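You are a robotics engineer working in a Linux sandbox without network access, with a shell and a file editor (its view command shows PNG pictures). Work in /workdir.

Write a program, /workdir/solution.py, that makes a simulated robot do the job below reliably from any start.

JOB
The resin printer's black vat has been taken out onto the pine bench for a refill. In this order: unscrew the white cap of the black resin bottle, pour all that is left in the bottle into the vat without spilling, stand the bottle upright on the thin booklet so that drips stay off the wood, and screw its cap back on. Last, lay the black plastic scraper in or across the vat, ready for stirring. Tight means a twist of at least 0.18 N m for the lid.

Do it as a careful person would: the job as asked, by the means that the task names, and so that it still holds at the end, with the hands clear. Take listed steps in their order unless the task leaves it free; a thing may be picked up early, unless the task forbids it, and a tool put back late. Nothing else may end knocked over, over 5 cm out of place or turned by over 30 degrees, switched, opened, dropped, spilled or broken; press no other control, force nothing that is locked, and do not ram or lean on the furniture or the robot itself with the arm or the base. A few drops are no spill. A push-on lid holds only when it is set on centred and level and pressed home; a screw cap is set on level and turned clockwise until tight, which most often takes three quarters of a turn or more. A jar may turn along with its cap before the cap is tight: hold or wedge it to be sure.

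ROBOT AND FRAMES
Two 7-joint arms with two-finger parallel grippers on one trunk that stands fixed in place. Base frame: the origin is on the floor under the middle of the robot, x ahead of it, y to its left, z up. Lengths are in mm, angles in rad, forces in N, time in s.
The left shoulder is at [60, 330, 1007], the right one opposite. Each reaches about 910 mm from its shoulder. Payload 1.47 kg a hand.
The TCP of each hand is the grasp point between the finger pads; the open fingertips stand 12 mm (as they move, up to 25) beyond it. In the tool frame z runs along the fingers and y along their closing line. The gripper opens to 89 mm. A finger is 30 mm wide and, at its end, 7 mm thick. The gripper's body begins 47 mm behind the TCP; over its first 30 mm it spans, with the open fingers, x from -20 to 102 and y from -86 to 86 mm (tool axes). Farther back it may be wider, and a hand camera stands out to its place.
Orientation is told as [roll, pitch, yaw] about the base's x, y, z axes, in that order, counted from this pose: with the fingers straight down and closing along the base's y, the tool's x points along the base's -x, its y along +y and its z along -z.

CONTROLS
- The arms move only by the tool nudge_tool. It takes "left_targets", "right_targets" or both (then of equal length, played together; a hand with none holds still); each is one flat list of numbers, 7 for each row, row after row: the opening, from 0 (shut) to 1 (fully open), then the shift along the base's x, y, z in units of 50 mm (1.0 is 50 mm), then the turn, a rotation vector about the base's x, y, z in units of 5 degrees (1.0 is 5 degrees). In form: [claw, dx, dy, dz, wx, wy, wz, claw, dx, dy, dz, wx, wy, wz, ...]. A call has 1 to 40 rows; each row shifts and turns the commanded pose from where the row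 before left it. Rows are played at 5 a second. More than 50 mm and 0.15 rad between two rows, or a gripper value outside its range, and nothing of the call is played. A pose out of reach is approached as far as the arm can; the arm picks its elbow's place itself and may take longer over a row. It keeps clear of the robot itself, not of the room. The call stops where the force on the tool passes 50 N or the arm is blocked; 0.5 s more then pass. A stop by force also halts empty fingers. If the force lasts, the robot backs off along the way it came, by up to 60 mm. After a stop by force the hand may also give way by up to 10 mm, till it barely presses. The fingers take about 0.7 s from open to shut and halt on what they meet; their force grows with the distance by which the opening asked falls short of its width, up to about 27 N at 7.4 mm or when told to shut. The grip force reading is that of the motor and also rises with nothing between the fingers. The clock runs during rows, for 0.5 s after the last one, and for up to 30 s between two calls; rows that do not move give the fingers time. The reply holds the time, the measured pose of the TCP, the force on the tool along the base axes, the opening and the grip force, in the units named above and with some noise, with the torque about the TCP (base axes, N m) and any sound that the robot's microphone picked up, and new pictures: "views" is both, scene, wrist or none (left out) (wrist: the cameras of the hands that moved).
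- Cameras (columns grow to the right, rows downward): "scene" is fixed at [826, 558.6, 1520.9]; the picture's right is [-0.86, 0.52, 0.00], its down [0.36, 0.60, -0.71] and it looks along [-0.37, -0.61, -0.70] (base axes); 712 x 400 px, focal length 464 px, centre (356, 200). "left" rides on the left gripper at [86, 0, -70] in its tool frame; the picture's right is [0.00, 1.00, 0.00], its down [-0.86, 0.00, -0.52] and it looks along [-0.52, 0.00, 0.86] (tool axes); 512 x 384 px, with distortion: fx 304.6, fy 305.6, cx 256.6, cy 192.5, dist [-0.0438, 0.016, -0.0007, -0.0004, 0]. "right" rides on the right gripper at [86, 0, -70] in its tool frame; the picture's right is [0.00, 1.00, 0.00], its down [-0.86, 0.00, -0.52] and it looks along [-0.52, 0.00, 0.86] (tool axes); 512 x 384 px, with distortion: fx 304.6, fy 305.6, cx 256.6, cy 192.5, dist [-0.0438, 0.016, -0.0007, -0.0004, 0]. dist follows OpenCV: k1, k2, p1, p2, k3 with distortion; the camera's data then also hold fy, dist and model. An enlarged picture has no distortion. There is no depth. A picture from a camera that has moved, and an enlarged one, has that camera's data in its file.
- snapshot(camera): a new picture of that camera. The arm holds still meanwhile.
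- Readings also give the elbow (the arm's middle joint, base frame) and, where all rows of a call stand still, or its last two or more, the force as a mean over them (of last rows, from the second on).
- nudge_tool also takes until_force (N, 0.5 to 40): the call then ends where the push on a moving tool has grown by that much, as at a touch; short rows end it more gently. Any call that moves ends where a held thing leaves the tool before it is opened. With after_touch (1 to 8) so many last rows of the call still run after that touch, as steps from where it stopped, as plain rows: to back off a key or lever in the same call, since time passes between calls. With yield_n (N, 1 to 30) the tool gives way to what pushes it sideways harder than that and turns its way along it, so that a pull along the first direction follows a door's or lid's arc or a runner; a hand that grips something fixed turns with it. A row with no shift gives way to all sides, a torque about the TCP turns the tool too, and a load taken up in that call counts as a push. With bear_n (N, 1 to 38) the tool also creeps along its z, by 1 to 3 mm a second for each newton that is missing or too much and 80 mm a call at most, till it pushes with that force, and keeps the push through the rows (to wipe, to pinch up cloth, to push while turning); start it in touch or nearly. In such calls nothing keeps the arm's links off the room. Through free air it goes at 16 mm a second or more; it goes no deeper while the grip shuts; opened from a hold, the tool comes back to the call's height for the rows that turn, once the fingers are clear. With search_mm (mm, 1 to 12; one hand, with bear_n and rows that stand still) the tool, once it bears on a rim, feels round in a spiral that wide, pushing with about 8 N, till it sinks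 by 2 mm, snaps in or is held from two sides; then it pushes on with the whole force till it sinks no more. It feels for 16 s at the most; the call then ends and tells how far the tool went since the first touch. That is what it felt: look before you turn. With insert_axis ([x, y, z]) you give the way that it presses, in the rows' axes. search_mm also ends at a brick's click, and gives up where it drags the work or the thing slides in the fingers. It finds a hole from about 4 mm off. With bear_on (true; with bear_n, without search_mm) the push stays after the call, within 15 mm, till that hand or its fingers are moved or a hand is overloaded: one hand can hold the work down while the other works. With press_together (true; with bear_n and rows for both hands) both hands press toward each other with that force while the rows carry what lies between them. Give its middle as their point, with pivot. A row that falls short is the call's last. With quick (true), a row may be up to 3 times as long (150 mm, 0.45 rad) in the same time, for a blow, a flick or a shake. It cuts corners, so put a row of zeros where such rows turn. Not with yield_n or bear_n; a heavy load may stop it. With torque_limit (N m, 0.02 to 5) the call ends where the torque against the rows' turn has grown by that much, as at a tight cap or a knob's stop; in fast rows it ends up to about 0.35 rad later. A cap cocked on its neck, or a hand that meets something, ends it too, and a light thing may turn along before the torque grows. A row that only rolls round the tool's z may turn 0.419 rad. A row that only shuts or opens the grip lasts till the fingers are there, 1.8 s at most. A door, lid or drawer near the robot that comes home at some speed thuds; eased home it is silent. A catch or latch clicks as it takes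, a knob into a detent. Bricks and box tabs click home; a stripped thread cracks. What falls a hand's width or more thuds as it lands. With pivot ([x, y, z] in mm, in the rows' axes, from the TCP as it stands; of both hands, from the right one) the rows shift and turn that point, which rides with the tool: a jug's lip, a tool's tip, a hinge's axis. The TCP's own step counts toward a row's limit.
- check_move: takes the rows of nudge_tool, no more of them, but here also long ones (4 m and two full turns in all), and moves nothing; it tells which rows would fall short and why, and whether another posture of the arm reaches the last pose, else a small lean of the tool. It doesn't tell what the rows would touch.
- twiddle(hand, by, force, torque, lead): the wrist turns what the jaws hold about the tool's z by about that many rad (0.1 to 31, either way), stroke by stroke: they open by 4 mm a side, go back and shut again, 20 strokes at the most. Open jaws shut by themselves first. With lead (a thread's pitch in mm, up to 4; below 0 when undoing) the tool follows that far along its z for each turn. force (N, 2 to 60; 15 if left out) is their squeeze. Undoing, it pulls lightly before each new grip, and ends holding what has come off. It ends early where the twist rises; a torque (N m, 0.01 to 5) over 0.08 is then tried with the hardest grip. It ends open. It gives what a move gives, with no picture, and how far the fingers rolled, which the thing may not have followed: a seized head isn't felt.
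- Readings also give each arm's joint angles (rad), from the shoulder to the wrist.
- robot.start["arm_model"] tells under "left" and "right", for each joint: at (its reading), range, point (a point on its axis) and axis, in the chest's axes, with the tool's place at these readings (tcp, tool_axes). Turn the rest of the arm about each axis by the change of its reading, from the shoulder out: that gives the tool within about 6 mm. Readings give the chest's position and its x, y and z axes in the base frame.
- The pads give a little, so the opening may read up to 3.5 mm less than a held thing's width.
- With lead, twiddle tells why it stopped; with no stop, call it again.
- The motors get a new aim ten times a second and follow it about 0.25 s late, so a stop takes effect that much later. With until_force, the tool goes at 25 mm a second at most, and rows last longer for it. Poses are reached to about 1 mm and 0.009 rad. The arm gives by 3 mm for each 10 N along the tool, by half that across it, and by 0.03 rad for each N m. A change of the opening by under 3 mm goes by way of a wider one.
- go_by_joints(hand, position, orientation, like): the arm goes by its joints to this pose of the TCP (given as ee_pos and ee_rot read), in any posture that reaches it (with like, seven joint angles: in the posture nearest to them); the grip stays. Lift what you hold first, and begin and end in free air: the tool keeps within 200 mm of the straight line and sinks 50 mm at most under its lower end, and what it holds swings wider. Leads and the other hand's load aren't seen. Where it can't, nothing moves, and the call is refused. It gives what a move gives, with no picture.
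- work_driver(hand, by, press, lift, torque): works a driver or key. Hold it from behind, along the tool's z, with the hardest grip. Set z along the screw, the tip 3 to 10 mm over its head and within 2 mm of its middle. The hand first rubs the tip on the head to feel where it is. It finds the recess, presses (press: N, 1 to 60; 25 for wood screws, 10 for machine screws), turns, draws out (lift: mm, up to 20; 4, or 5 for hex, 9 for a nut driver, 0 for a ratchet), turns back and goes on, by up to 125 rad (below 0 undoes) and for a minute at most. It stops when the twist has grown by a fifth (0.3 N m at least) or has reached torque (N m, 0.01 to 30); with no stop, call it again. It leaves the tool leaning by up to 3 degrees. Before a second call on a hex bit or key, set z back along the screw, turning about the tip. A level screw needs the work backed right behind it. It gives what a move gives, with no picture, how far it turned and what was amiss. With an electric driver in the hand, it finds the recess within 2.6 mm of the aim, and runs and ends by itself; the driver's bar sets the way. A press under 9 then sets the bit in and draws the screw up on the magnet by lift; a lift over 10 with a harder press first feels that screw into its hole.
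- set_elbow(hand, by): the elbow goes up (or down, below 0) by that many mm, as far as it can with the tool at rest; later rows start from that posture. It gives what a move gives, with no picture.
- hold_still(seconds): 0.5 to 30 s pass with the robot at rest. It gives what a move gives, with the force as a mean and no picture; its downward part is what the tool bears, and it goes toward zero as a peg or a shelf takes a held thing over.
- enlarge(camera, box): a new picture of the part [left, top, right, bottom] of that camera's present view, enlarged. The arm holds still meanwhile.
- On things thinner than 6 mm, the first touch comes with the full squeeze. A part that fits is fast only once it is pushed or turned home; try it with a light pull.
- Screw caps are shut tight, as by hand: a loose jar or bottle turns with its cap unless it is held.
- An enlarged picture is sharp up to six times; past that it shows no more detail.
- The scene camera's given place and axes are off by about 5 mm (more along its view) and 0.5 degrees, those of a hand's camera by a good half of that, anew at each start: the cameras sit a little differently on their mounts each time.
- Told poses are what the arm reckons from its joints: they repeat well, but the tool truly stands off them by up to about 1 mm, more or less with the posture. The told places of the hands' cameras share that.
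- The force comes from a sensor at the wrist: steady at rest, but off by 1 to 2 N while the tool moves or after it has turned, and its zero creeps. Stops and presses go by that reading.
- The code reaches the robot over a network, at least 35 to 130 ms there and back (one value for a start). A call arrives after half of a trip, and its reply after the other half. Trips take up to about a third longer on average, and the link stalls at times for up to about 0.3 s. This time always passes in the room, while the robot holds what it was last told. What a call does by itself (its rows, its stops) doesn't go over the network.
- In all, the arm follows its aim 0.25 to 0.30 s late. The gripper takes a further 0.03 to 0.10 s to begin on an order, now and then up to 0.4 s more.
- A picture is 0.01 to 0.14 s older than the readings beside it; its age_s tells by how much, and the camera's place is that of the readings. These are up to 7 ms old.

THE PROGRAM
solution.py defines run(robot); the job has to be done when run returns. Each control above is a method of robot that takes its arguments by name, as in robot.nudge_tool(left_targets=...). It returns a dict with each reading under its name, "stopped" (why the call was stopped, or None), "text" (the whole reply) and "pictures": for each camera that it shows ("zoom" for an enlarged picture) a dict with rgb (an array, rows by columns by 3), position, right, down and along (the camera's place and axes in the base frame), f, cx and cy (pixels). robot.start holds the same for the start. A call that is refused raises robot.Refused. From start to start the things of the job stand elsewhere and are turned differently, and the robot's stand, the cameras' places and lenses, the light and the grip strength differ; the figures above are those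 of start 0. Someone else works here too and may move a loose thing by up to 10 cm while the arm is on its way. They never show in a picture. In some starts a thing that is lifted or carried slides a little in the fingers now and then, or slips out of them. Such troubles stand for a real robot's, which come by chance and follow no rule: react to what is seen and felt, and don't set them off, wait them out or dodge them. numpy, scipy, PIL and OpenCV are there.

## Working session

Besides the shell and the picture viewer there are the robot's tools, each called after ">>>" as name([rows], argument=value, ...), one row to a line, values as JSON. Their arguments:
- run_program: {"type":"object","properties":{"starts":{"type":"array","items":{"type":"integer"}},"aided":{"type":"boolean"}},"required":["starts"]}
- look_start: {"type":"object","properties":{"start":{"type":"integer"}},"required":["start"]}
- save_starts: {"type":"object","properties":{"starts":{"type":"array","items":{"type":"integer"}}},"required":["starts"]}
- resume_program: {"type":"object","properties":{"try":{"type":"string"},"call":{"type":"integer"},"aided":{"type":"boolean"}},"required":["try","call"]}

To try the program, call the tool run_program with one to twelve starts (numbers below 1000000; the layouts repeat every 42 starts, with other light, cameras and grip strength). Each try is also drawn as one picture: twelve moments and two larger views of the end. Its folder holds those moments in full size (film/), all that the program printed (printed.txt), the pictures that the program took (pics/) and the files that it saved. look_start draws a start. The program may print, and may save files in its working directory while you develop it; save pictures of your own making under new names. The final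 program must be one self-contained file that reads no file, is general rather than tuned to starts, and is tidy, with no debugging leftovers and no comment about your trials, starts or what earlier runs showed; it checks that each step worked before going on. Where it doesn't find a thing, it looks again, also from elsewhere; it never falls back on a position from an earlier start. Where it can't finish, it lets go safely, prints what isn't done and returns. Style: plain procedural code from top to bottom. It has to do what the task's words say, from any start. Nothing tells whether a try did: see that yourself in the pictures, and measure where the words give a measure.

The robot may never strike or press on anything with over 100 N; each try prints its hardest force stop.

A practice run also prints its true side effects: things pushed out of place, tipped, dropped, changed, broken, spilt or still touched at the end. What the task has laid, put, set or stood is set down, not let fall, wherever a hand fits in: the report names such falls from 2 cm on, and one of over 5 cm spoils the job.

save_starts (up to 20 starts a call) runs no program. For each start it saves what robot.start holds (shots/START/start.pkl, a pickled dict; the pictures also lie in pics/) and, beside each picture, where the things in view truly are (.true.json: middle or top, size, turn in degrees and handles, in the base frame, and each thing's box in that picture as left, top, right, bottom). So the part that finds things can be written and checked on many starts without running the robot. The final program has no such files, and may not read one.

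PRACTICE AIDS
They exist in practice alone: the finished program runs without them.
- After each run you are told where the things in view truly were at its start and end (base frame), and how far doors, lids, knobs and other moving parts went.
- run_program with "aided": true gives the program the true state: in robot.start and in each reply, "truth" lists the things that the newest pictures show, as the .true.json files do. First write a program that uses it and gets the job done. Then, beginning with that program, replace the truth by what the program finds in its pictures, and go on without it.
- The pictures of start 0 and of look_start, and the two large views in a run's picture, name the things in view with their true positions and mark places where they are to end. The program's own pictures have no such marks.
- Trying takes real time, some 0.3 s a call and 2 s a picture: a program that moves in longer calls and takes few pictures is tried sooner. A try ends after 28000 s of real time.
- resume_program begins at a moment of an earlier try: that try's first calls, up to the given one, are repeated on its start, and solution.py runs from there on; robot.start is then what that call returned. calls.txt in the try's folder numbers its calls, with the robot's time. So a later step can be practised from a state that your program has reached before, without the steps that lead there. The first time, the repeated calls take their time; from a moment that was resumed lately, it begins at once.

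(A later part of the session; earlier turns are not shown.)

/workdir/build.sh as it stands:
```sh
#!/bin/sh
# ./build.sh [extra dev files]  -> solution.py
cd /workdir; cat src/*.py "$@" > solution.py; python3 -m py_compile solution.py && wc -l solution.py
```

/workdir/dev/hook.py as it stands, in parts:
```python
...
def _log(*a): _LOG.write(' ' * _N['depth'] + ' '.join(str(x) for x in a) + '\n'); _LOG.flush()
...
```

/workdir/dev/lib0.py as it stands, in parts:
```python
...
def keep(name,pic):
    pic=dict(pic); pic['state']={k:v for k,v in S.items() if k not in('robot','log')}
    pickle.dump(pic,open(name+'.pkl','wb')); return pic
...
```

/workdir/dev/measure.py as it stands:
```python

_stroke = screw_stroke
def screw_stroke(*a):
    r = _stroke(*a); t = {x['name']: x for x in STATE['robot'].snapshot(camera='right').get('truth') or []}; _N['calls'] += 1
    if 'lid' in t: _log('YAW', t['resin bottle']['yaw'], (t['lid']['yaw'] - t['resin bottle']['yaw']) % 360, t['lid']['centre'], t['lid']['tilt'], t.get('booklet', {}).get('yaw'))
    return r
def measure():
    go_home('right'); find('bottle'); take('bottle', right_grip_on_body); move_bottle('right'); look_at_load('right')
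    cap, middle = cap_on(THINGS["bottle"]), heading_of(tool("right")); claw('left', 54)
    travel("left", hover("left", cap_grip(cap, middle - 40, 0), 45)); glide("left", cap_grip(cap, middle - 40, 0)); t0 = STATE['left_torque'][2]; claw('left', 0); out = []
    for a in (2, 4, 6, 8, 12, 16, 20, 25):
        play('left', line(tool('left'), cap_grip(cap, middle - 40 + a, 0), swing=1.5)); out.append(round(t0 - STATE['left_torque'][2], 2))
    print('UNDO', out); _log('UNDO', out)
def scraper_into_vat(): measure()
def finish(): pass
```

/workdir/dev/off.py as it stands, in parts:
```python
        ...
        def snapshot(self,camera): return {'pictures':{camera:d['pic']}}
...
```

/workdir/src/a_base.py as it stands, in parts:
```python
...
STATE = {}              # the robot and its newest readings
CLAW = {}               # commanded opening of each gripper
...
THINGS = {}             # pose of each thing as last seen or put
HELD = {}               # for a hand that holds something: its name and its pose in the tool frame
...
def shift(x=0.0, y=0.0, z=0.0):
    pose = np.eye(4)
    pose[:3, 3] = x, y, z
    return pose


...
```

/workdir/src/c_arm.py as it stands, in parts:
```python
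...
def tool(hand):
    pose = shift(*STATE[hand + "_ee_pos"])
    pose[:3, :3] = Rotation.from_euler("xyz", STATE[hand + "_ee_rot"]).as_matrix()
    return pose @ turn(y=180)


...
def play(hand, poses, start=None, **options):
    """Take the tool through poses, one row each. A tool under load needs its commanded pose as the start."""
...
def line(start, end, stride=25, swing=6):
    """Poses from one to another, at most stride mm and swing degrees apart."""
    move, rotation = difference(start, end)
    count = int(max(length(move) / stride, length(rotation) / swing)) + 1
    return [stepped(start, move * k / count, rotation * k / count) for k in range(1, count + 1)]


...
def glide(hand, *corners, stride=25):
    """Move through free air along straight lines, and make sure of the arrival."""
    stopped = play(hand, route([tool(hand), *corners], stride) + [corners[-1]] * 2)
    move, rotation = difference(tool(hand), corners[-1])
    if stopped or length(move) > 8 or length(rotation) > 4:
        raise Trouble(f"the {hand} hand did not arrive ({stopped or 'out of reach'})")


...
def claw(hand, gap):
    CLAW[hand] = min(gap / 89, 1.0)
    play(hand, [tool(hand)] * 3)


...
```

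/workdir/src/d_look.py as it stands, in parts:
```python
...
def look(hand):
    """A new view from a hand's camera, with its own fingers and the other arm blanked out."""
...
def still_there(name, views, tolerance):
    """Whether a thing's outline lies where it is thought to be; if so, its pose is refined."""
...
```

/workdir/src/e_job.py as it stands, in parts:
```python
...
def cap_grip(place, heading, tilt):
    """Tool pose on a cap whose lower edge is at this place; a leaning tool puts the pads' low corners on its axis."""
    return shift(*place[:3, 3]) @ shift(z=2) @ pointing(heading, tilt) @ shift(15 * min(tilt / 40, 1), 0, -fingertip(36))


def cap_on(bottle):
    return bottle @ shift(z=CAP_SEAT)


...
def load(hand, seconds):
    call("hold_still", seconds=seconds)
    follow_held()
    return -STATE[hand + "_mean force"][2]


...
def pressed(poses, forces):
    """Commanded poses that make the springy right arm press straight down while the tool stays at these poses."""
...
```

View /tmp/m.png

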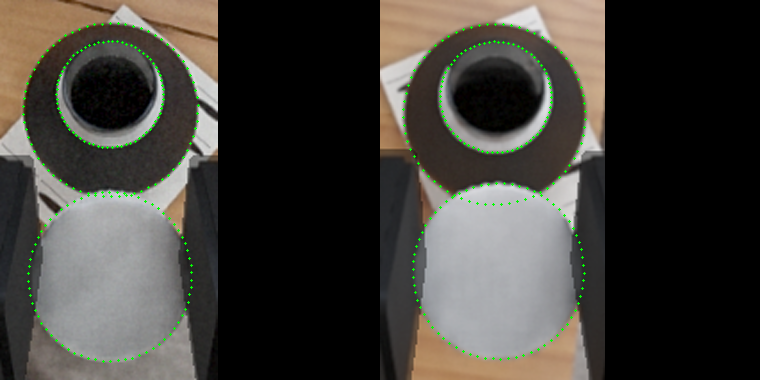

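```bash
cd /workdir && cat > dev/mkres.py <<'E'
# python3 dev/mkres.py RUN/snapshotcall  -> /tmp/res.py with restore(robot)
import sys,pickle,glob,base64
r,n=sys.argv[1].split('/'); f=[f for f in sorted(glob.glob(f'/workdir/runs/{r}*/c*.pkl')) if int(f[-7:-4])<=int(n)][-1]
d=pickle.load(open(f,'rb')); keep={k:d[k] for k in('THINGS','HELD','MOUNT','CLAW')}; keep['STATE']={k:v for k,v in d['STATE'].items() if k not in('truth','text')}
if 'DONE' in d: keep['DONE']=d['DONE']
open('/tmp/res.py','w').write(f'''
import base64
def restore(robot):
    for k,v in pickle.loads(base64.b64decode({base64.b64encode(pickle.dumps(keep))!r})).items(): globals()[k].update(v)
    STATE.update(robot.start, robot=robot)
def yaw():
    t = {{x['name']: x for x in STATE['robot'].snapshot(camera='right').get('truth') or []}}
    if 'lid' in t: _log('YAW', t['resin bottle']['yaw'], (t['lid']['yaw'] - t['resin bottle']['yaw']) % 360, t['lid']['centre'], t['lid']['tilt'], t.get('booklet', {{}}).get('yaw'))
    return t
''')
E
python3 dev/mkres.py 012_start23/134; cat > /tmp/x.py <<'E'
def run(robot):
    restore(robot); HELD.clear(); del THINGS['cap']; CLAW['right']=48/89
    for mode,press,twist in (('pos',26,.3),('pos',34,.3),('pos',34,.3),('bear',34,.3),('bear',34,.3),('bear',34,.36)):
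        still_there('bottle',[look('right')],10); cap=shift(z=.5)@cap_on(THINGS['bottle']); _log('=====',mode,press,twist)
        grips=[cap_grip(cap,8.5+a,40) for a in np.arange(28,-29,-4)]
        glide('right',grips[0]); claw('right',0)
        light=pressed([grips[0]]*4,[6,12,18,23]); play('right',light,start=grips[0])
        if mode=='pos':
            around=pressed(grips[1:],np.minimum(press,23+4*np.arange(1,15))); st=play('right',around,start=light[-1],torque_limit=twist)
        else:
            around=pressed(grips[1:],[23]*14); st=play('right',around,start=light[-1],torque_limit=twist,bear_n=press,insert_axis=[0,0,-1])
        while STATE['right_wrist_force'][2]>5: play('right',line(tool('right'),shift(z=STATE['right_wrist_force'][2])@tool('right'),12))
        claw('right',48); yaw()
    measure()
E
./build.sh dev/hook.py dev/measure.py /tmp/res.py /tmp/x.py; sed -n 178,181p runs/012_start23/calls.txt
```

```text
1385 solution.py
178 336.0 s nudge_tool
179 337.4 s nudge_tool
180 337.5 s snapshot
181 339.5 s nudge_tool
```

>>> resume_program(try="012_start23", call=179, aided=true)

```text
start 23: the program ran to its end; ended at 434 s after 75 calls; force stops 0; side effects: resin bottle is still touched; resin bottle/cap is still touched; picture: runs/013_start23/film.png
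truly, at the start (base frame, mm): resin bottle middle [764.0, 184.0, 859.0], turned -147.0 degrees; resin vat middle [620.0, 50.0, 795.0], turned 90.0 degrees; booklet middle [865.0, -215.0, 782.0], turned 121.0 degrees; plastic scraper middle [842.0, -20.0, 786.0], turned -120.0 degrees
truly, at the end (base frame, mm): resin bottle middle [698.0, 228.0, 859.0], turned 170.0 degrees; resin vat middle [620.0, 50.0, 795.0], turned 90.0 degrees; booklet middle [864.0, -216.0, 782.0], turned 120.0 degrees; plastic scraper middle [842.0, -20.0, 786.0], turned -120.0 degrees; lid middle [698.0, 227.0, 934.0], turned -156.0 degrees; plywood card middle [737.0, 372.0, 806.0], turned 1.0 degrees; plywood card middle [740.0, 373.0, 802.0], turned 1.0 degrees; plywood card middle [740.0, 373.0, 798.0], turned -1.0 degrees; plywood card middle [737.0, 372.0, 790.0], turned -1.0 degrees; plywood card middle [738.0, 371.0, 786.0], turned 0.0 degrees; wash and cure station mode dial middle [939.0, 150.0, 844.0], turned to -0.0 degrees (shut 0.0, open 70.0); tile case front clasp middle [806.0, 493.0, 966.0], turned to -0.0 degrees (shut 0.0, open 60.0); resin printer print button middle [950.0, 410.0, 830.0], slid to -0.0 (shut 0.0, open 3.0); wood block middle [735.0, 545.0, 817.0], turned -3.0 degrees; wooden tile middle [812.0, 536.0, 938.0], turned -8.0 degrees; wood block middle [795.0, 545.0, 825.0], turned -1.0 degrees
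truly, parts that move: tile case front clasp turns from 0 (shut) to 60 (open) degrees: -0 at the start, -0 to -0 on the way, -0 at the end; wash and cure station door turns from 0 (shut) to 110 (open) degrees: 0 at the start, 0 to 0 on the way, 0 at the end; wash and cure station mode dial turns from 0 (shut) to 70 (open) degrees: -0 at the start, -0 to -0 on the way, -0 at the end; wash and cure station start button slides from 0 (shut) to 3 (open) mm: -0 at the start, -0 to -0 on the way, -0 at the end; wash and cure station power switch turns from -7 (shut) to 7 (open) degrees: -7 at the start, -7 to -7 on the way, -7 at the end; resin printer print button slides from 0 (shut) to 3 (open) mm: -0 at the start, -0 to -0 on the way, -0 at the end
UNDO [0.3, 0.28, 0.25, 0.21, 0.18, 0.13, 0.08, 0.05]
```

```bash
cd /workdir && ls && ./lg 013 0 999 | cut -c1-220
```

```text
__pycache__
build.sh
common.py
dev
lg
pics
runs
shots
solution.py
src
start0
< True bottle <865,-210,784 h-2 t0> ERR [0.8 1.3 0. ]
===== pos 26 0.3
[2] r <862,-213,959 h36 t40> F[-0.16,0.13,0.23] w48.4 
[3] r <862,-213,959 h36 t40> F[0.03,0.3,0.36] w35.7 
[4] r <862,-213,959 h36 t40> F[0.9,0.8,22.8] w35.7 
[5] r <862,-213,959 h23 t40> F[-0.4,0.1,1.8] w35.7 STOP 4 torque grew by
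[6] r <862,-213,958 h23 t40> F[0.12,-0.13,0.19] w47.6 
YAW 173.0 15.0 [864.0,-211.0,938.0] 0 121.0
< True bottle <865,-210,784 h1 t0> ERR [1.1 0.5 0. ]
===== pos 34 0.3
[8] r <862,-213,958 h36 t40> F[0.19,-0.12,-0.02] w47.6 
[9] r <862,-213,958 h36 t40> F[0.02,-0.04,-0.08] w34.8 
[10] r <862,-214,958 h37 t40> F[1.9,1.1,21.3] w34.8 
[11] r <862,-214,958 h30 t40> F[-0.1,-0.6,2.0] w34.8 STOP 3 torque grew by
[12] r <862,-214,958 h30 t40> F[-0.2,-0.22,0.31] w48.1 
YAW 170.0 12.0 [865.0,-213.0,938.0] 0 121.0
< True bottle <866,-212,784 h6 t0> ERR [0.7 0.8 0. ]
===== pos 34 0.3
[14] r <862,-214,960 h36 t40> F[-0.13,0.07,0.1] w48.1 
[15] r <862,-214,960 h36 t40> F[-0.12,-0.1,0.15] w35.7 
[16] r <862,-215,959 h36 t40> F[1.4,0.7,22.2] w35.7 
[17] r <863,-216,960 h33 t40> F[-0.8,-0.3,2.9] w35.7 STOP 3 torque grew by
[18] r <863,-216,958 h33 t40> F[0.02,0.04,0.32] w48.4 
YAW 167.0 12.0 [865.0,-214.0,938.0] 0 121.0
< True bottle <866,-213,784 h7 t0> ERR [0.9 0.9 0. ]
===== bear 34 0.3
[20] r <863,-215,959 h36 t40> F[0.04,0.07,0.13] w48.4 
[21] r <863,-215,960 h37 t40> F[-0.06,0.04,0.68] w35.7 
[22] r <862,-217,959 h36 t40> F[1.8,0.8,23.5] w35.7 
[23] r <863,-216,960 h26 t40> F[-0.8,0.2,2.4] w35.7 STOP 4 torque grew by
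[24] r <864,-217,958 h26 t40> F[-0.01,0.02,0.26] w47.6 
YAW 158.0 11.0 [866.0,-215.0,938.0] 0 120.0
< True bottle <866,-215,784 h12 t0> ERR [0.2 0.4 0. ]
===== bear 34 0.3
[26] r <863,-217,958 h36 t40> F[-0.03,0.0,-0.15] w47.6 
[27] r <863,-217,958 h37 t40> F[0.02,0.06,0.05] w35.1 
[28] r <863,-217,958 h37 t40> F[0.8,0.5,22.3] w35.1 
[29] r <864,-218,958 h27 t40> F[-0.4,0.0,2.1] w35.1 STOP 3 torque grew by
[30] r <864,-218,957 h27 t40> F[0.04,0.12,0.4] w48.4 
YAW 149.0 11.0 [867.0,-216.0,938.0] 0 120.0
< True bottle <868,-216,784 h14 t0> ERR [0.7 0.3 0. ]
===== bear 34 0.36
[32] r <865,-218,959 h36 t40> F[0.07,0.15,0.1] w48.4 
[33] r <865,-218,959 h36 t40> F[0.07,-0.14,0.05] w35.1 
[34] r <864,-219,959 h36 t40> F[1.1,0.9,22.2] w35.1 
[35] r <866,-218,959 h22 t41> F[-0.2,-0.4,2.3] w35.1 STOP 5 torque grew by
[36] r <866,-218,958 h22 t41> F[0.09,-0.03,0.33] w48.4 
YAW 137.0 9.0 [869.0,-218.0,938.0] 0 120.0
 [37] r <559,-230,1160 h15 t49> F[-0.55,0.1,0.25] w48.4 
[38] go_b r <560,-230,1160 h15 t49> F[-0.2,-0.2,0.2] w48.4 
> find bottle
 < True bottle <871,-217,784 h-3 t0> ERR [1.5 0.9 0. ]
> take bottle _
 [41] go_b r <560,-220,1130 h28 t80> F[0.1,0.0,0.0] w48.4 
 [42] r <560,-220,1130 h28 t80> F[-0.05,0.06,0.01] w88.4 
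 [43] r <774,-257,892 h22 t80> F[0.18,0.03,-0.09] w88.4 
 < True bottle <870,-217,784 h-6 t0> ERR [1.1 1.3 0. ]
 [45] r <814,-238,885 h22 t80> F[0.47,-0.03,-0.14] w88.4 
 < True bottle <869,-217,784 h4 t0> ERR [0.4 1.1 0. ]
 [47] r <870,-217,872 h22 t80> F[-0.3,-0.2,-0.3] w88.4 
 < True bottle <869,-217,784 h10 t0> ERR [0.5 1.3 0. ]
 [49] r <870,-216,872 h22 t80> F[-0.31,-0.18,-0.06] w70.8 
 < bottle <868,-218,784 h10 t1> ERR [-0.1 -0.1 0.2] [-86.7 0.4 12.5]
< take right 
< work_place <698,226,780 h0 t0> 
[51] r <870,-217,883 h22 t80> F[-0.55,0.07,-0.89] w70.8 
< bottle <868,-218,796 h10 t1> ERR [-0.4 -0.1 -0. ] [-86.6 0.2 12.4]
 [53] r <697,228,883 h55 t81> F[-0.35,0.2,-1.07] w70.8 
< bottle <696,227,796 h44 t0> ERR [0.3 0.2 0.9] truetilt 1 [-86.7 0.2 12.3]
> set_down right <699,227,868 h55 t81>
 [55] r <698,228,883 h55 t81> F[-0.24,0.18,-0.91] w70.8 
 [56] r <699,228,868 h55 t81> F[0.1,0.0,0.7] w70.8 STOP 11 force on the
< set_down True 
< bottle <698,227,781 h44 t0> ERR [-0.1 -0.1 0.7] truetilt 1 [-86.3 0.2 12.3]
[58] l <560,230,1160 h-15 t49> F[0.44,-0.42,-0.85] w53.9 
 [59] l <698,227,996 h15 t0> F[-0.09,0.38,-0.5] w53.9 
[60] l <697,227,951 h15 t0> F[-0.01,-0.01,-0.48] w53.9 
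[61] l <697,226,952 h15 t0> F[0.06,-1.34,0.84] w35.7 
[62] l <698,226,952 h16 t0> F[-1.2,-2.9,2.7] w35.7 
[63] l <698,226,952 h19 t0> F[-2.7,-3.5,3.7] w35.7 
[64] l <698,226,952 h21 t0> F[-2.8,-4.3,3.3] w35.7 
[65] l <698,226,952 h24 t0> F[-2.4,-5.6,4.0] w35.7 
[66] l <698,227,952 h27 t0> F[-3.0,-5.3,6.0] w35.7 
[67] l <698,227,952 h31 t0> F[-3.2,-5.8,6.9] w35.7 
[68] l <698,227,952 h35 t0> F[-2.6,-5.2,7.9] w35.7 
[69] l <698,227,952 h40 t0> F[-3.9,-7.0,8.1] w35.7 
UNDO [0.3,0.28,0.25,0.21,0.18,0.13,0.08,0.05]
```

```bash
cd /workdir && cat src/a_base.py src/c_arm.py
```

```text
"""Refill a resin vat: uncap the bottle, pour, stand it on the booklet, recap it, lay the scraper in the vat.

Lengths are in mm and angles in degrees unless a name says otherwise. A pose is a 4 x 4 matrix.
A thing's frame has its origin under its middle and z up; the scraper's handle lies along its +x.
"""
import itertools

import cv2
import numpy as np
from scipy.spatial.transform import Rotation

BENCH = 780.0           # height of the bench top
CAP_SEAT = 145.0        # lower edge of the tight cap, over the bottle's foot
BOTTLE_HOLD = 88.0      # where the body is gripped, over the bottle's foot
HANDS = ("right", "left")
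SIDE = {"left": 1, "right": -1}

STATE = {}              # the robot and its newest readings
CLAW = {}               # commanded opening of each gripper
MOUNT = {}              # correction of each hand camera's told pose
THINGS = {}             # pose of each thing as last seen or put
HELD = {}               # for a hand that holds something: its name and its pose in the tool frame


class Trouble(Exception):
    """A step did not work."""


# ---------------------------------------------------------------- geometry

def shift(x=0.0, y=0.0, z=0.0):
    pose = np.eye(4)
    pose[:3, 3] = x, y, z
    return pose


def turn(x=0.0, y=0.0, z=0.0):
    pose = np.eye(4)
    pose[:3, :3] = cv2.Rodrigues(np.radians([x, y, z]))[0]
    return pose


def inverse(pose):
    return np.linalg.inv(pose)


def placed(pose, points):
    return np.asarray(points) @ pose[:3, :3].T + pose[:3, 3]


def difference(start, end):
    """Shift and rotation vector, in base axes, that lead from one pose to another."""
    return end[:3, 3] - start[:3, 3], Rotation.from_matrix(end[:3, :3] @ start[:3, :3].T).as_rotvec(degrees=True)


def stepped(pose, move, rotation):
    result = turn(*rotation) @ pose
    result[:3, 3] = pose[:3, 3] + move
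    return result


def length(vector):
    return np.linalg.norm(vector, axis=-1)


def apart(one, other):
    """Level distance between two poses."""
    return length(one[:2, 3] - other[:2, 3])


def yaw_of(pose):
    return np.degrees(np.arctan2(pose[1, 0], pose[0, 0]))


def wrapped(angle):
    return (angle + 180) % 360 - 180


def rings(*profile):
    """Points of a round body, given as (radius, height) pairs."""
    angles = np.radians(np.arange(0, 360, 10))
    return np.array([(r * np.cos(a), r * np.sin(a), z) for r, z in profile for a in angles])


def block(*spans, step=1000):
    """Points of a box, given by its spans along x, y and z."""
    return np.array(list(itertools.product(*[np.linspace(a, b, int(abs(b - a) / step) + 2) for a, b in spans])))


def mirrored(points):
    return np.vstack([points, np.multiply(points, [1, -1, 1])])


# ---------------------------------------------------------------- the arms and the room they need

# Boxes (spans along x, y, z and a rounding radius) that stand for each thing. The bench's frame is at its near right
# corner; its boxes are the machines at the back with their dial and door handle, the cards, the clear box and the
# next table.
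BULK = {
    "bench": [((388, 800), (170, 950), (0, 620), 0), ((378, 400), (400, 444), (40, 90), 0),
              ((365, 400), (172, 196), (230, 370), 0), ((100, 275), (585, 705), (0, 29), 0),
              ((120, 370), (755, 940), (0, 200), 0), ((-50, 800), (-900, -170), (-700, 100), 0)],
    "vat": [((-100, -92), (-67, 67), (0, 30), 0), ((92, 100), (-67, 67), (0, 30), 0),
            ((-100, 100), (-67, -60), (0, 30), 0), ((-100, 100), (60, 67), (0, 30), 0),
            ((-100, 100), (-67, 67), (-20, -10), 0)],
    "booklet": [((-50, 50), (-65, 65), (0, 4), 0)],
    "scraper": [((-80, -40), (-45, 45), (0, 4), 0), ((-40, 7), (-30, 30), (0, 6), 0), ((7, 80), (-12, 12), (0, 12), 0)],
    "bottle": [((0, 0), (0, 0), (0, 125), 36), ((0, 0), (0, 0), (0, 164), 19)],
    "cap": [((0, 0), (0, 0), (0, 16), 18)],
}
SURFACE = {"bottle": rings((36, 0), (36, 30), (36, 110), (18, 160))[::3], "cap": CAP[::3],
           "scraper": mirrored([(x, w, 0) for x, w in zip(range(-80, 81, 20), (45, 38, 30, 23, 15, 12, 12, 12, 12))])}
GRIPPER_BODY = np.vstack([block((-26, 26), (-52, 52), (-90, -47), step=30), block((-58, -35), (-22, 22), (-120, -84)),
                          block((-38, 38), (-52, 52), (-150, -110), step=45), block((72, 107), (-15, 15), (-102, -68))])
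GRIPPER_BALLS = np.array([(0, 0, -80, 48), (0, 55, -65, 32), (0, -55, -65, 32), (0, 42, -5, 24), (0, -42, -5, 24),
                          (88, 0, -85, 28), (50, 0, -100, 30), (-42, 0, -100, 28), (0, 0, -125, 50),
                          (0, 0, -165, 42), (0, 0, -205, 42), (0, 0, -245, 42)], float)
CAMERA = shift(86, 0, -70) @ turn(y=-31.13) @ turn(z=90)
JOINT_STIFFNESS = np.array([700, 700, 700, 900, 700, 900, 500]) * 1000.0    # N mm per rad
STRETCH = 642.0         # farthest that the wrist is asked to go from the shoulder


def tool(hand):
    pose = shift(*STATE[hand + "_ee_pos"])
    pose[:3, :3] = Rotation.from_euler("xyz", STATE[hand + "_ee_rot"]).as_matrix()
    return pose @ turn(y=180)


def joints(hand):
    return np.array(STATE[hand + "_joint angles"], float)


def width(hand):
    return STATE[hand + "_gripper_width"]


def shoulder(hand):
    return np.add(STATE["arm_model"][hand]["point"][0], STATE["chest position"])


def pointing(heading, tilt):
    """Tool orientation: leaning from straight down toward a heading, with the camera on the far or upper side."""
    return turn(z=heading) @ turn(y=-tilt) @ turn(x=180)


def heading_of(pose):
    return np.degrees(np.arctan2(pose[0, 1], -pose[1, 1]))


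def bearing(hand, pose):
    x, y, _ = pose[:3, 3] - shoulder(hand)
    return np.degrees(np.arctan2(y, x))


def stretch(hand, pose):
    """Distance from shoulder to wrist that a tool pose needs."""
    x, y, z = placed(inverse(pose), shoulder(hand))
    return np.hypot(z + 247, np.hypot(x, y) - 76)


def fingertip(gap):
    """How far the fingertips stand beyond the TCP at an opening."""
    return np.interp(gap, [0, 36, 60, 75, 89], [25, 23.5, 20, 16.5, 12])


def finger_parts(gap):
    side = [block((-15, 15), (0, 8), (-42, 0), step=25), block((-10, 10), (5, 16), (-55, -18)),
            block((-10, 10), (15, 48), (-90, -62))]
    return [(part + [0, gap / 2, fingertip(gap)]) * [1, sign, 1] for part in side for sign in (1, -1)]


def chain(hand, angles):
    """Tool pose, joint points and joint axes at these joint angles."""
    model = STATE["arm_model"][hand]
    rotation, offset, points, axes = np.eye(3), np.array(STATE["chest position"], float), [], []
    for point, axis, change in zip(np.array(model["point"]), np.array(model["axis"]), angles - model["at"]):
        points.append(rotation @ point + offset)
        axes.append(rotation @ axis)
        rotation = rotation @ cv2.Rodrigues(axis * change)[0]
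        offset = points[-1] - rotation @ point
    pose = shift(*(rotation @ model["tcp"] + offset))
    pose[:3, :3] = rotation @ np.transpose(model["tool_axes"])
    return pose, np.array(points), np.array(axes)


def jacobian(pose, points, axes):
    return np.vstack([np.cross(axes, pose[:3, 3] - points).T, axes.T])


def solve(hand, goal, angles, rounds=25):
    """Joint angles for a tool pose, found from a first guess, and whether they reach it."""
    low, high = np.transpose(STATE["arm_model"][hand]["range"])
    scale = np.repeat([1 / 300, 1], 3)
    for _ in range(rounds):
        links = chain(hand, angles)
        move, rotation = difference(links[0], goal)
        error = np.r_[move, np.radians(rotation)] * scale
        if length(error) < 0.003:
            return angles, True
        slopes = jacobian(*links) * scale[:, None]
        step = slopes.T @ np.linalg.solve(slopes @ slopes.T + 0.002 * np.eye(6), error)
        angles = np.clip(angles + step * min(1, 0.4 / abs(step).max()), low + 0.1, high - 0.1)
    return angles, False


def arm_balls(hand, angles):
    """Balls (x, y, z, radius) that enclose forearm, wrist and gripper, in that order."""
    pose, points, axes = chain(hand, angles)
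    forearm = axes[4] * np.sign(axes[4] @ (points[4] - points[3]))
    arm = [(*(points[5] - back * forearm - aside * axes[5]), radius) for back, aside, radius in
           ((345, 0, 52), (290, 0, 50), (235, 0, 50), (180, 0, 50), (120, 25, 48), (60, 45, 45), (0, 45, 50), (0, 0, 52))]
    return np.vstack([arm, np.column_stack([placed(pose, GRIPPER_BALLS[:, :3]), GRIPPER_BALLS[:, 3]])[::-1]])


def distance_to(things, points, level=False):
    """Distance from each point to the nearest of these things; if level, as seen from above."""
    nearest = np.full(len(points), 999.0)
    for name, pose in things.items():
        local = placed(inverse(pose), points)
        for *spans, radius in BULK[name]:
            low, high = np.transpose(spans)
            out = np.maximum(np.maximum(low - local, local - high), 0)
            nearest = np.minimum(nearest, np.hypot(np.maximum(length(out[:, :2]) - radius, 0), out[:, 2] * (not level)))
    return nearest


def without(things, *names):
    return {name: pose for name, pose in things.items() if name not in names}


def other(hand):
    return "left" if hand == "right" else "right"


def gripper_room(pose, gap, things):
    return distance_to(things, placed(pose, np.vstack([GRIPPER_BODY, *finger_parts(gap)]))).min()


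def arm_room(hand, angles, things):
    """Free space round forearm and wrist, less a margin for the elbow's own choice."""
    balls = arm_balls(hand, angles)[:11]
    return (np.minimum(distance_to(things, balls[:, :3]), balls[:, 2] - BENCH) - balls[:, 3]).min() - 10


def room_between_arms(hand, angles):
    mine, theirs = arm_balls(hand, angles), arm_balls(other(hand), joints(other(hand)))
    return (length(mine[:, None, :3] - theirs[:, :3]) - mine[:, None, 3] - theirs[:, 3]).min()


def posture(hand, pose, gap, things):
    """Joint angles with which a hand reaches a pose from above without touching these things, or None."""
    toward = bearing(hand, pose)
    aside = wrapped(heading_of(pose) - toward)
    if abs(aside) > 125 or stretch(hand, pose) > STRETCH or gripper_room(pose, gap, things) < 5:
        return None
    guess = np.array([-SIDE[hand] * np.radians(toward), 0.6, 0, 1.5, 0, 0.9, SIDE[hand] * np.radians(aside)])
    angles, reached = solve(hand, pose, guess)
    return angles if reached and arm_room(hand, angles, things) > 5 else None


def on_bench(pose, margin):
    x, y, _ = pose[:3, 3] - THINGS["bench"][:3, 3]
    return min(x, y) >= margin


# ---------------------------------------------------------------- moving

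def call(control, **arguments):
    reply = getattr(STATE["robot"], control)(**arguments)
    STATE.update(reply)
    return reply


def holding(hand, name):
    return hand in HELD and HELD[hand]["name"] == name


def follow_held():
    """Move the record of held things along with the hands, and notice when one is gone."""
    for hand, held in list(HELD.items()):
        if abs(width(hand) - held["width"]) > 6:
            del HELD[hand]
            raise Trouble(f"the {held['name']} slipped out of the {hand} hand")
        THINGS[held["name"]] = tool(hand) @ held["pose"]


def play(hand, poses, start=None, **options):
    """Take the tool through poses, one row each. A tool under load needs its commanded pose as the start."""
    rows = []
    for before, after in zip([tool(hand) if start is None else start, *poses], poses):
        move, rotation = difference(before, after)
        rows.append([CLAW[hand], *(move / 50), *(rotation / 5)])
    stopped = None
    while rows and not stopped:
        stopped = call("nudge_tool", **{hand + "_targets": np.ravel(rows[:40]).tolist()}, **options)["stopped"]
        rows = rows[40:]
        follow_held()
    return stopped


def line(start, end, stride=25, swing=6):
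    """Poses from one to another, at most stride mm and swing degrees apart."""
    move, rotation = difference(start, end)
    count = int(max(length(move) / stride, length(rotation) / swing)) + 1
    return [stepped(start, move * k / count, rotation * k / count) for k in range(1, count + 1)]


def route(corners, stride=25, swing=6):
    return [pose for start, end in zip(corners, corners[1:]) for pose in line(start, end, stride, swing)]


def glide(hand, *corners, stride=25):
    """Move through free air along straight lines, and make sure of the arrival."""
    stopped = play(hand, route([tool(hand), *corners], stride) + [corners[-1]] * 2)
    move, rotation = difference(tool(hand), corners[-1])
    if stopped or length(move) > 8 or length(rotation) > 4:
        raise Trouble(f"the {hand} hand did not arrive ({stopped or 'out of reach'})")


def feel(hand, goal, force=3.0, stride=2):
    """Move slowly toward a pose and end at a touch. Tells whether there was one."""
    return bool(play(hand, line(tool(hand), goal, stride), until_force=force))


def claw(hand, gap):
    CLAW[hand] = min(gap / 89, 1.0)
    play(hand, [tool(hand)] * 3)


def raised(hand, pose, height, back=0):
    """A pose lifted to a height and drawn toward the shoulder, by at least as much as its reach needs."""
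    inward = turn(z=bearing(hand, pose))[:3, 0] * -1
    pose = shift(*(inward * back + [0, 0, height - pose[2, 3]])) @ pose
    for _ in range(40):
        if stretch(hand, pose) > STRETCH + 1:
            pose = shift(*(inward * 3)) @ pose
    return pose


def room_along(hand, poses):
    """Free space round arm, gripper and load at each pose of a way."""
    things = without(THINGS, HELD[hand]["name"]) if hand in HELD else THINGS
    angles, rooms = joints(hand), []
    for pose in poses:
        angles = solve(hand, pose, angles, 4)[0]
        room = [gripper_room(pose, 89 * CLAW[hand], things), arm_room(hand, angles, things) + 5,
                room_between_arms(hand, angles)]
        if hand in HELD:
            room.append(distance_to(things, placed(pose @ HELD[hand]["pose"], SURFACE[HELD[hand]["name"]])).min())
        rooms.append(min(room))
    return np.array(rooms)


def travel(hand, goal):
    """Go to a pose by the lowest way that is clear of everything."""
    start, ways = tool(hand), []
    level = max(start[2, 3], goal[2, 3])
    for lift, back in [(None, 0), *itertools.product((0, 15, 35, 70, 120, 180), (0, 70))]:
        over = [] if lift is None else [raised(hand, pose, level + lift, back) for pose in (start, goal)]
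        rooms = room_along(hand, [start] + route([start, *over, goal], 20, 10))
        ways.append((rooms.min(), over))
        if rooms.min() >= min(14, rooms[0] - 1, rooms[-1] - 1) and rooms[1:].min() > 0:
            break
    room, over = max(ways[::-1], key=lambda way: way[0])
    if room <= 0 < rooms[0]:
        raise Trouble(f"no clear way for the {hand} hand")
    glide(hand, *over, goal, stride=15 if hand in HELD else 30)


def change_posture(hand, pose, wrist_up):
    """High over the bench, go by the joints into the posture for side grips (wrist up) or for grips from above."""
    like = [-SIDE[hand] * np.radians(bearing(hand, pose)), 0, 0, 1.8, *((2.6, 0.9, -2.7) if wrist_up else (0, 0.7, 0))]
    orientation = Rotation.from_matrix((pose @ turn(y=180))[:3, :3]).as_euler("xyz")
    call("go_by_joints", hand=hand, position=pose[:3, 3].tolist(), orientation=orientation.tolist(),
         like=[float(angle) for angle in like])


def wrist_is_up(hand):
    return abs(joints(hand)[6]) > 1.6 and tool(hand)[2, 2] > -0.35


def vantage(hand, number=0):
    """Poses from which a hand's camera overlooks the bench. A hand rests at the first."""
    x, y, z, heading, tilt = ((560, 230, 1160, 15, 49), (680, 70, 1150, 55, 48),
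                              (580, 40, 1160, 15, 45), (700, 250, 1120, 25, 38))[number]
    return shift(x, y * SIDE[hand], z) @ pointing(-heading * SIDE[hand], tilt)


def side_ready():
    return shift(560, -220, 1130) @ pointing(28, 80)


def go_home(hand):
    """Bring an empty hand to its resting pose, in its usual posture."""
    if wrist_is_up(hand):
        travel(hand, side_ready())
    elif length(difference(tool(hand), vantage(hand))[0]) > 10:
        travel(hand, vantage(hand))
    else:
        return
    change_posture(hand, vantage(hand), False)
```

```bash
cd /workdir && cat src/d_look.py && cat /tmp/x.py
```

```text
# ---------------------------------------------------------------- looking for things

def looks_of(name):
    return "open bottle" if name == "bottle" and "cap" in THINGS else name


def parts_of(names):
    return [placed(THINGS[name], part) for name in names if name in THINGS
            for parts in SHAPES[looks_of(name)].values() for part in parts]


def look(hand):
    """A new view from a hand's camera, with its own fingers and the other arm blanked out."""
    view = make_view(call("snapshot", camera=hand)["pictures"][hand], MOUNT[hand])
    disc = rings((1.1, 0))[::3] @ view["pose"][:3, :3].T
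    balls = [ball[:3] + ball[3] * disc for ball in arm_balls(other(hand), joints(other(hand)))]
    fingers = [placed(tool(hand), part) for part in finger_parts(width(hand))]
    return covered(covered(view, balls + [np.vstack(fingers[2::2]), np.vstack(fingers[3::2])]), fingers[:2], 2)


def calibrate(hand, pictures):
    """Find how a camera sits on its mount from where the open fingers appear in a few of its pictures."""
    view = make_view(dict(pictures[-1], rgb=np.max([picture["rgb"] for picture in pictures], 0)), np.eye(4))
    told = tool(hand)
    found, _, fitting = fit([view], "fingers", told, (3, 3, 4, 0.3, 0.3, 0.3), (22, 14, 8, 4, 3))
    MOUNT[hand] = inverse(view["pose"]) @ told @ inverse(found) @ view["pose"]
    return fitting > 0.5


def ground(pose):
    """Height of what a thing at this place stands on."""
    under = {name: THINGS[name] for name in ("booklet", "vat") if name in THINGS}
    return BENCH + 4 * (distance_to(under, pose[None, :3, 3], level=True)[0] == 0)


def locate(name, views, within=150):
    """Find a standing thing in these views, near where it was if that is known. Tells whether it was found."""
    confusing = {"vat": ["bottle"], "booklet": ["bottle"], "scraper": ["bottle", "vat"], "cap": ["bottle", "booklet"]}
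    hiding = confusing.get(name, []) + [held["name"] for held in HELD.values() if held["name"] != name]
    views = [covered(view, parts_of(hiding), 3) for view in views]
    x, y, _ = np.moveaxis(GRID - THINGS["bench"][:3, 3], -1, 0)
    allowed = (x > 0) & (x < 400) & (y > 0) & (y < 720)
    if name in THINGS:
        allowed &= length(GRID[..., :2] - THINGS[name][:2, 3]) < within
    found = []
    for score, pose in search(views, looks_of(name), BENCH, allowed):
        if name == "bottle":
            pose[2, 3] = ground(pose)
        pose, seen, fitting = fit(views, looks_of(name), pose)
        if seen > 0.45 and fitting > 0.4:
            found.append((score * fitting, pose))
    if found:
        THINGS[name] = max(found, key=lambda item: item[0])[1]
    return bool(found)


def find(*names):
    """Locate things with both cameras as they stand, then from other places with an empty hand."""
    views = [look(hand) for hand in HANDS]
    missing = [name for name in names if not locate(name, views, 1000)]
    for number, hand in itertools.product(range(4), HANDS[::-1]):
        if missing and hand not in HELD:
            for idle in HANDS:
                if idle not in HELD:
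                    go_home(idle)
            travel(hand, vantage(hand, number))
            views = [look(hand) for hand in HANDS]
            missing = [name for name in missing if not locate(name, views, 1000)]
    if missing:
        raise Trouble(f"the {missing[0]} was not found")


def has_moved(name, before, tolerance):
    half_turn = 180 if name == "scraper" else 90
    turned = (yaw_of(THINGS[name]) - yaw_of(before) + half_turn) % (2 * half_turn) - half_turn
    return apart(THINGS[name], before) > tolerance or (name in YAWS and abs(turned) > tolerance)


def still_there(name, views, tolerance):
    """Whether a thing's outline lies where it is thought to be; if so, its pose is refined."""
    before = THINGS[name]
    views = [covered(view, parts_of([held["name"] for held in HELD.values()]), 3) for view in views]
    THINGS[name], seen, fitting = fit(views, looks_of(name), before, reaches=(16, 10, 6, 4, 3))
    if seen > 0.15 and fitting > 0.35 and not has_moved(name, before, tolerance):
        return True
    THINGS[name] = before
    return False


def look_at_load(hand):
    """Measure how a held thing sits in the fingers."""
    held = HELD[hand]
    freedom = {"bottle": (6, 6, 10, 3, 3, 0), "cap": (3, 3, 1, 0, 0, 0), "scraper": (8, 3, 3, 1, 6, 3)}[held["name"]]
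    pose, seen, fitting = fit([look(hand)], looks_of(held["name"]), tool(hand) @ held["pose"], freedom,
                              (24, 14, 8, 4, 3) if held["name"] == "bottle" else (10, 6, 4, 3))
    if seen > 0.2 and fitting > 0.3:
        held["pose"] = inverse(tool(hand)) @ pose
        THINGS[held["name"]] = pose


def survey(start_pictures):
    """Raise both hands over the bench, calibrate their cameras and find everything."""
    for hand in HANDS:
        change_posture(hand, vantage(hand), False)
        claw(hand, 89)
    views = []
    for hand in HANDS:
        pictures = [start_pictures[hand]]
        for number in (2, 0, 3, 0):
            glide(hand, vantage(hand, number), stride=35)
            pictures.append(call("snapshot", camera=hand)["pictures"][hand])
            if number == 0 and calibrate(hand, pictures):
                break
        else:
            raise Trouble(f"the {hand} camera does not show its fingers")
        fingers = [placed(inverse(CAMERA), part) for part in finger_parts(89)]
        for picture in pictures[1:]:
            view = make_view(picture, MOUNT[hand])
            views.append(covered(view, [placed(view["pose"] @ inverse(MOUNT[hand]), part) for part in fingers]))
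    THINGS["bench"] = find_bench_corner(views)
    missing = [name for name in ("bottle", "vat", "booklet", "scraper") if not locate(name, views)]
    if missing:
        find(*missing)


def run(robot):
    restore(robot); HELD.clear(); del THINGS['cap']; CLAW['right']=48/89
    for mode,press,twist in (('pos',26,.3),('pos',34,.3),('pos',34,.3),('bear',34,.3),('bear',34,.3),('bear',34,.36)):
        still_there('bottle',[look('right')],10); cap=shift(z=.5)@cap_on(THINGS['bottle']); _log('=====',mode,press,twist)
        grips=[cap_grip(cap,8.5+a,40) for a in np.arange(28,-29,-4)]
        glide('right',grips[0]); claw('right',0)
        light=pressed([grips[0]]*4,[6,12,18,23]); play('right',light,start=grips[0])
        if mode=='pos':
            around=pressed(grips[1:],np.minimum(press,23+4*np.arange(1,15))); st=play('right',around,start=light[-1],torque_limit=twist)
        else:
            around=pressed(grips[1:],[23]*14); st=play('right',around,start=light[-1],torque_limit=twist,bear_n=press,insert_axis=[0,0,-1])
        while STATE['right_wrist_force'][2]>5: play('right',line(tool('right'),shift(z=STATE['right_wrist_force'][2])@tool('right'),12))
        claw('right',48); yaw()
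    measure()
```

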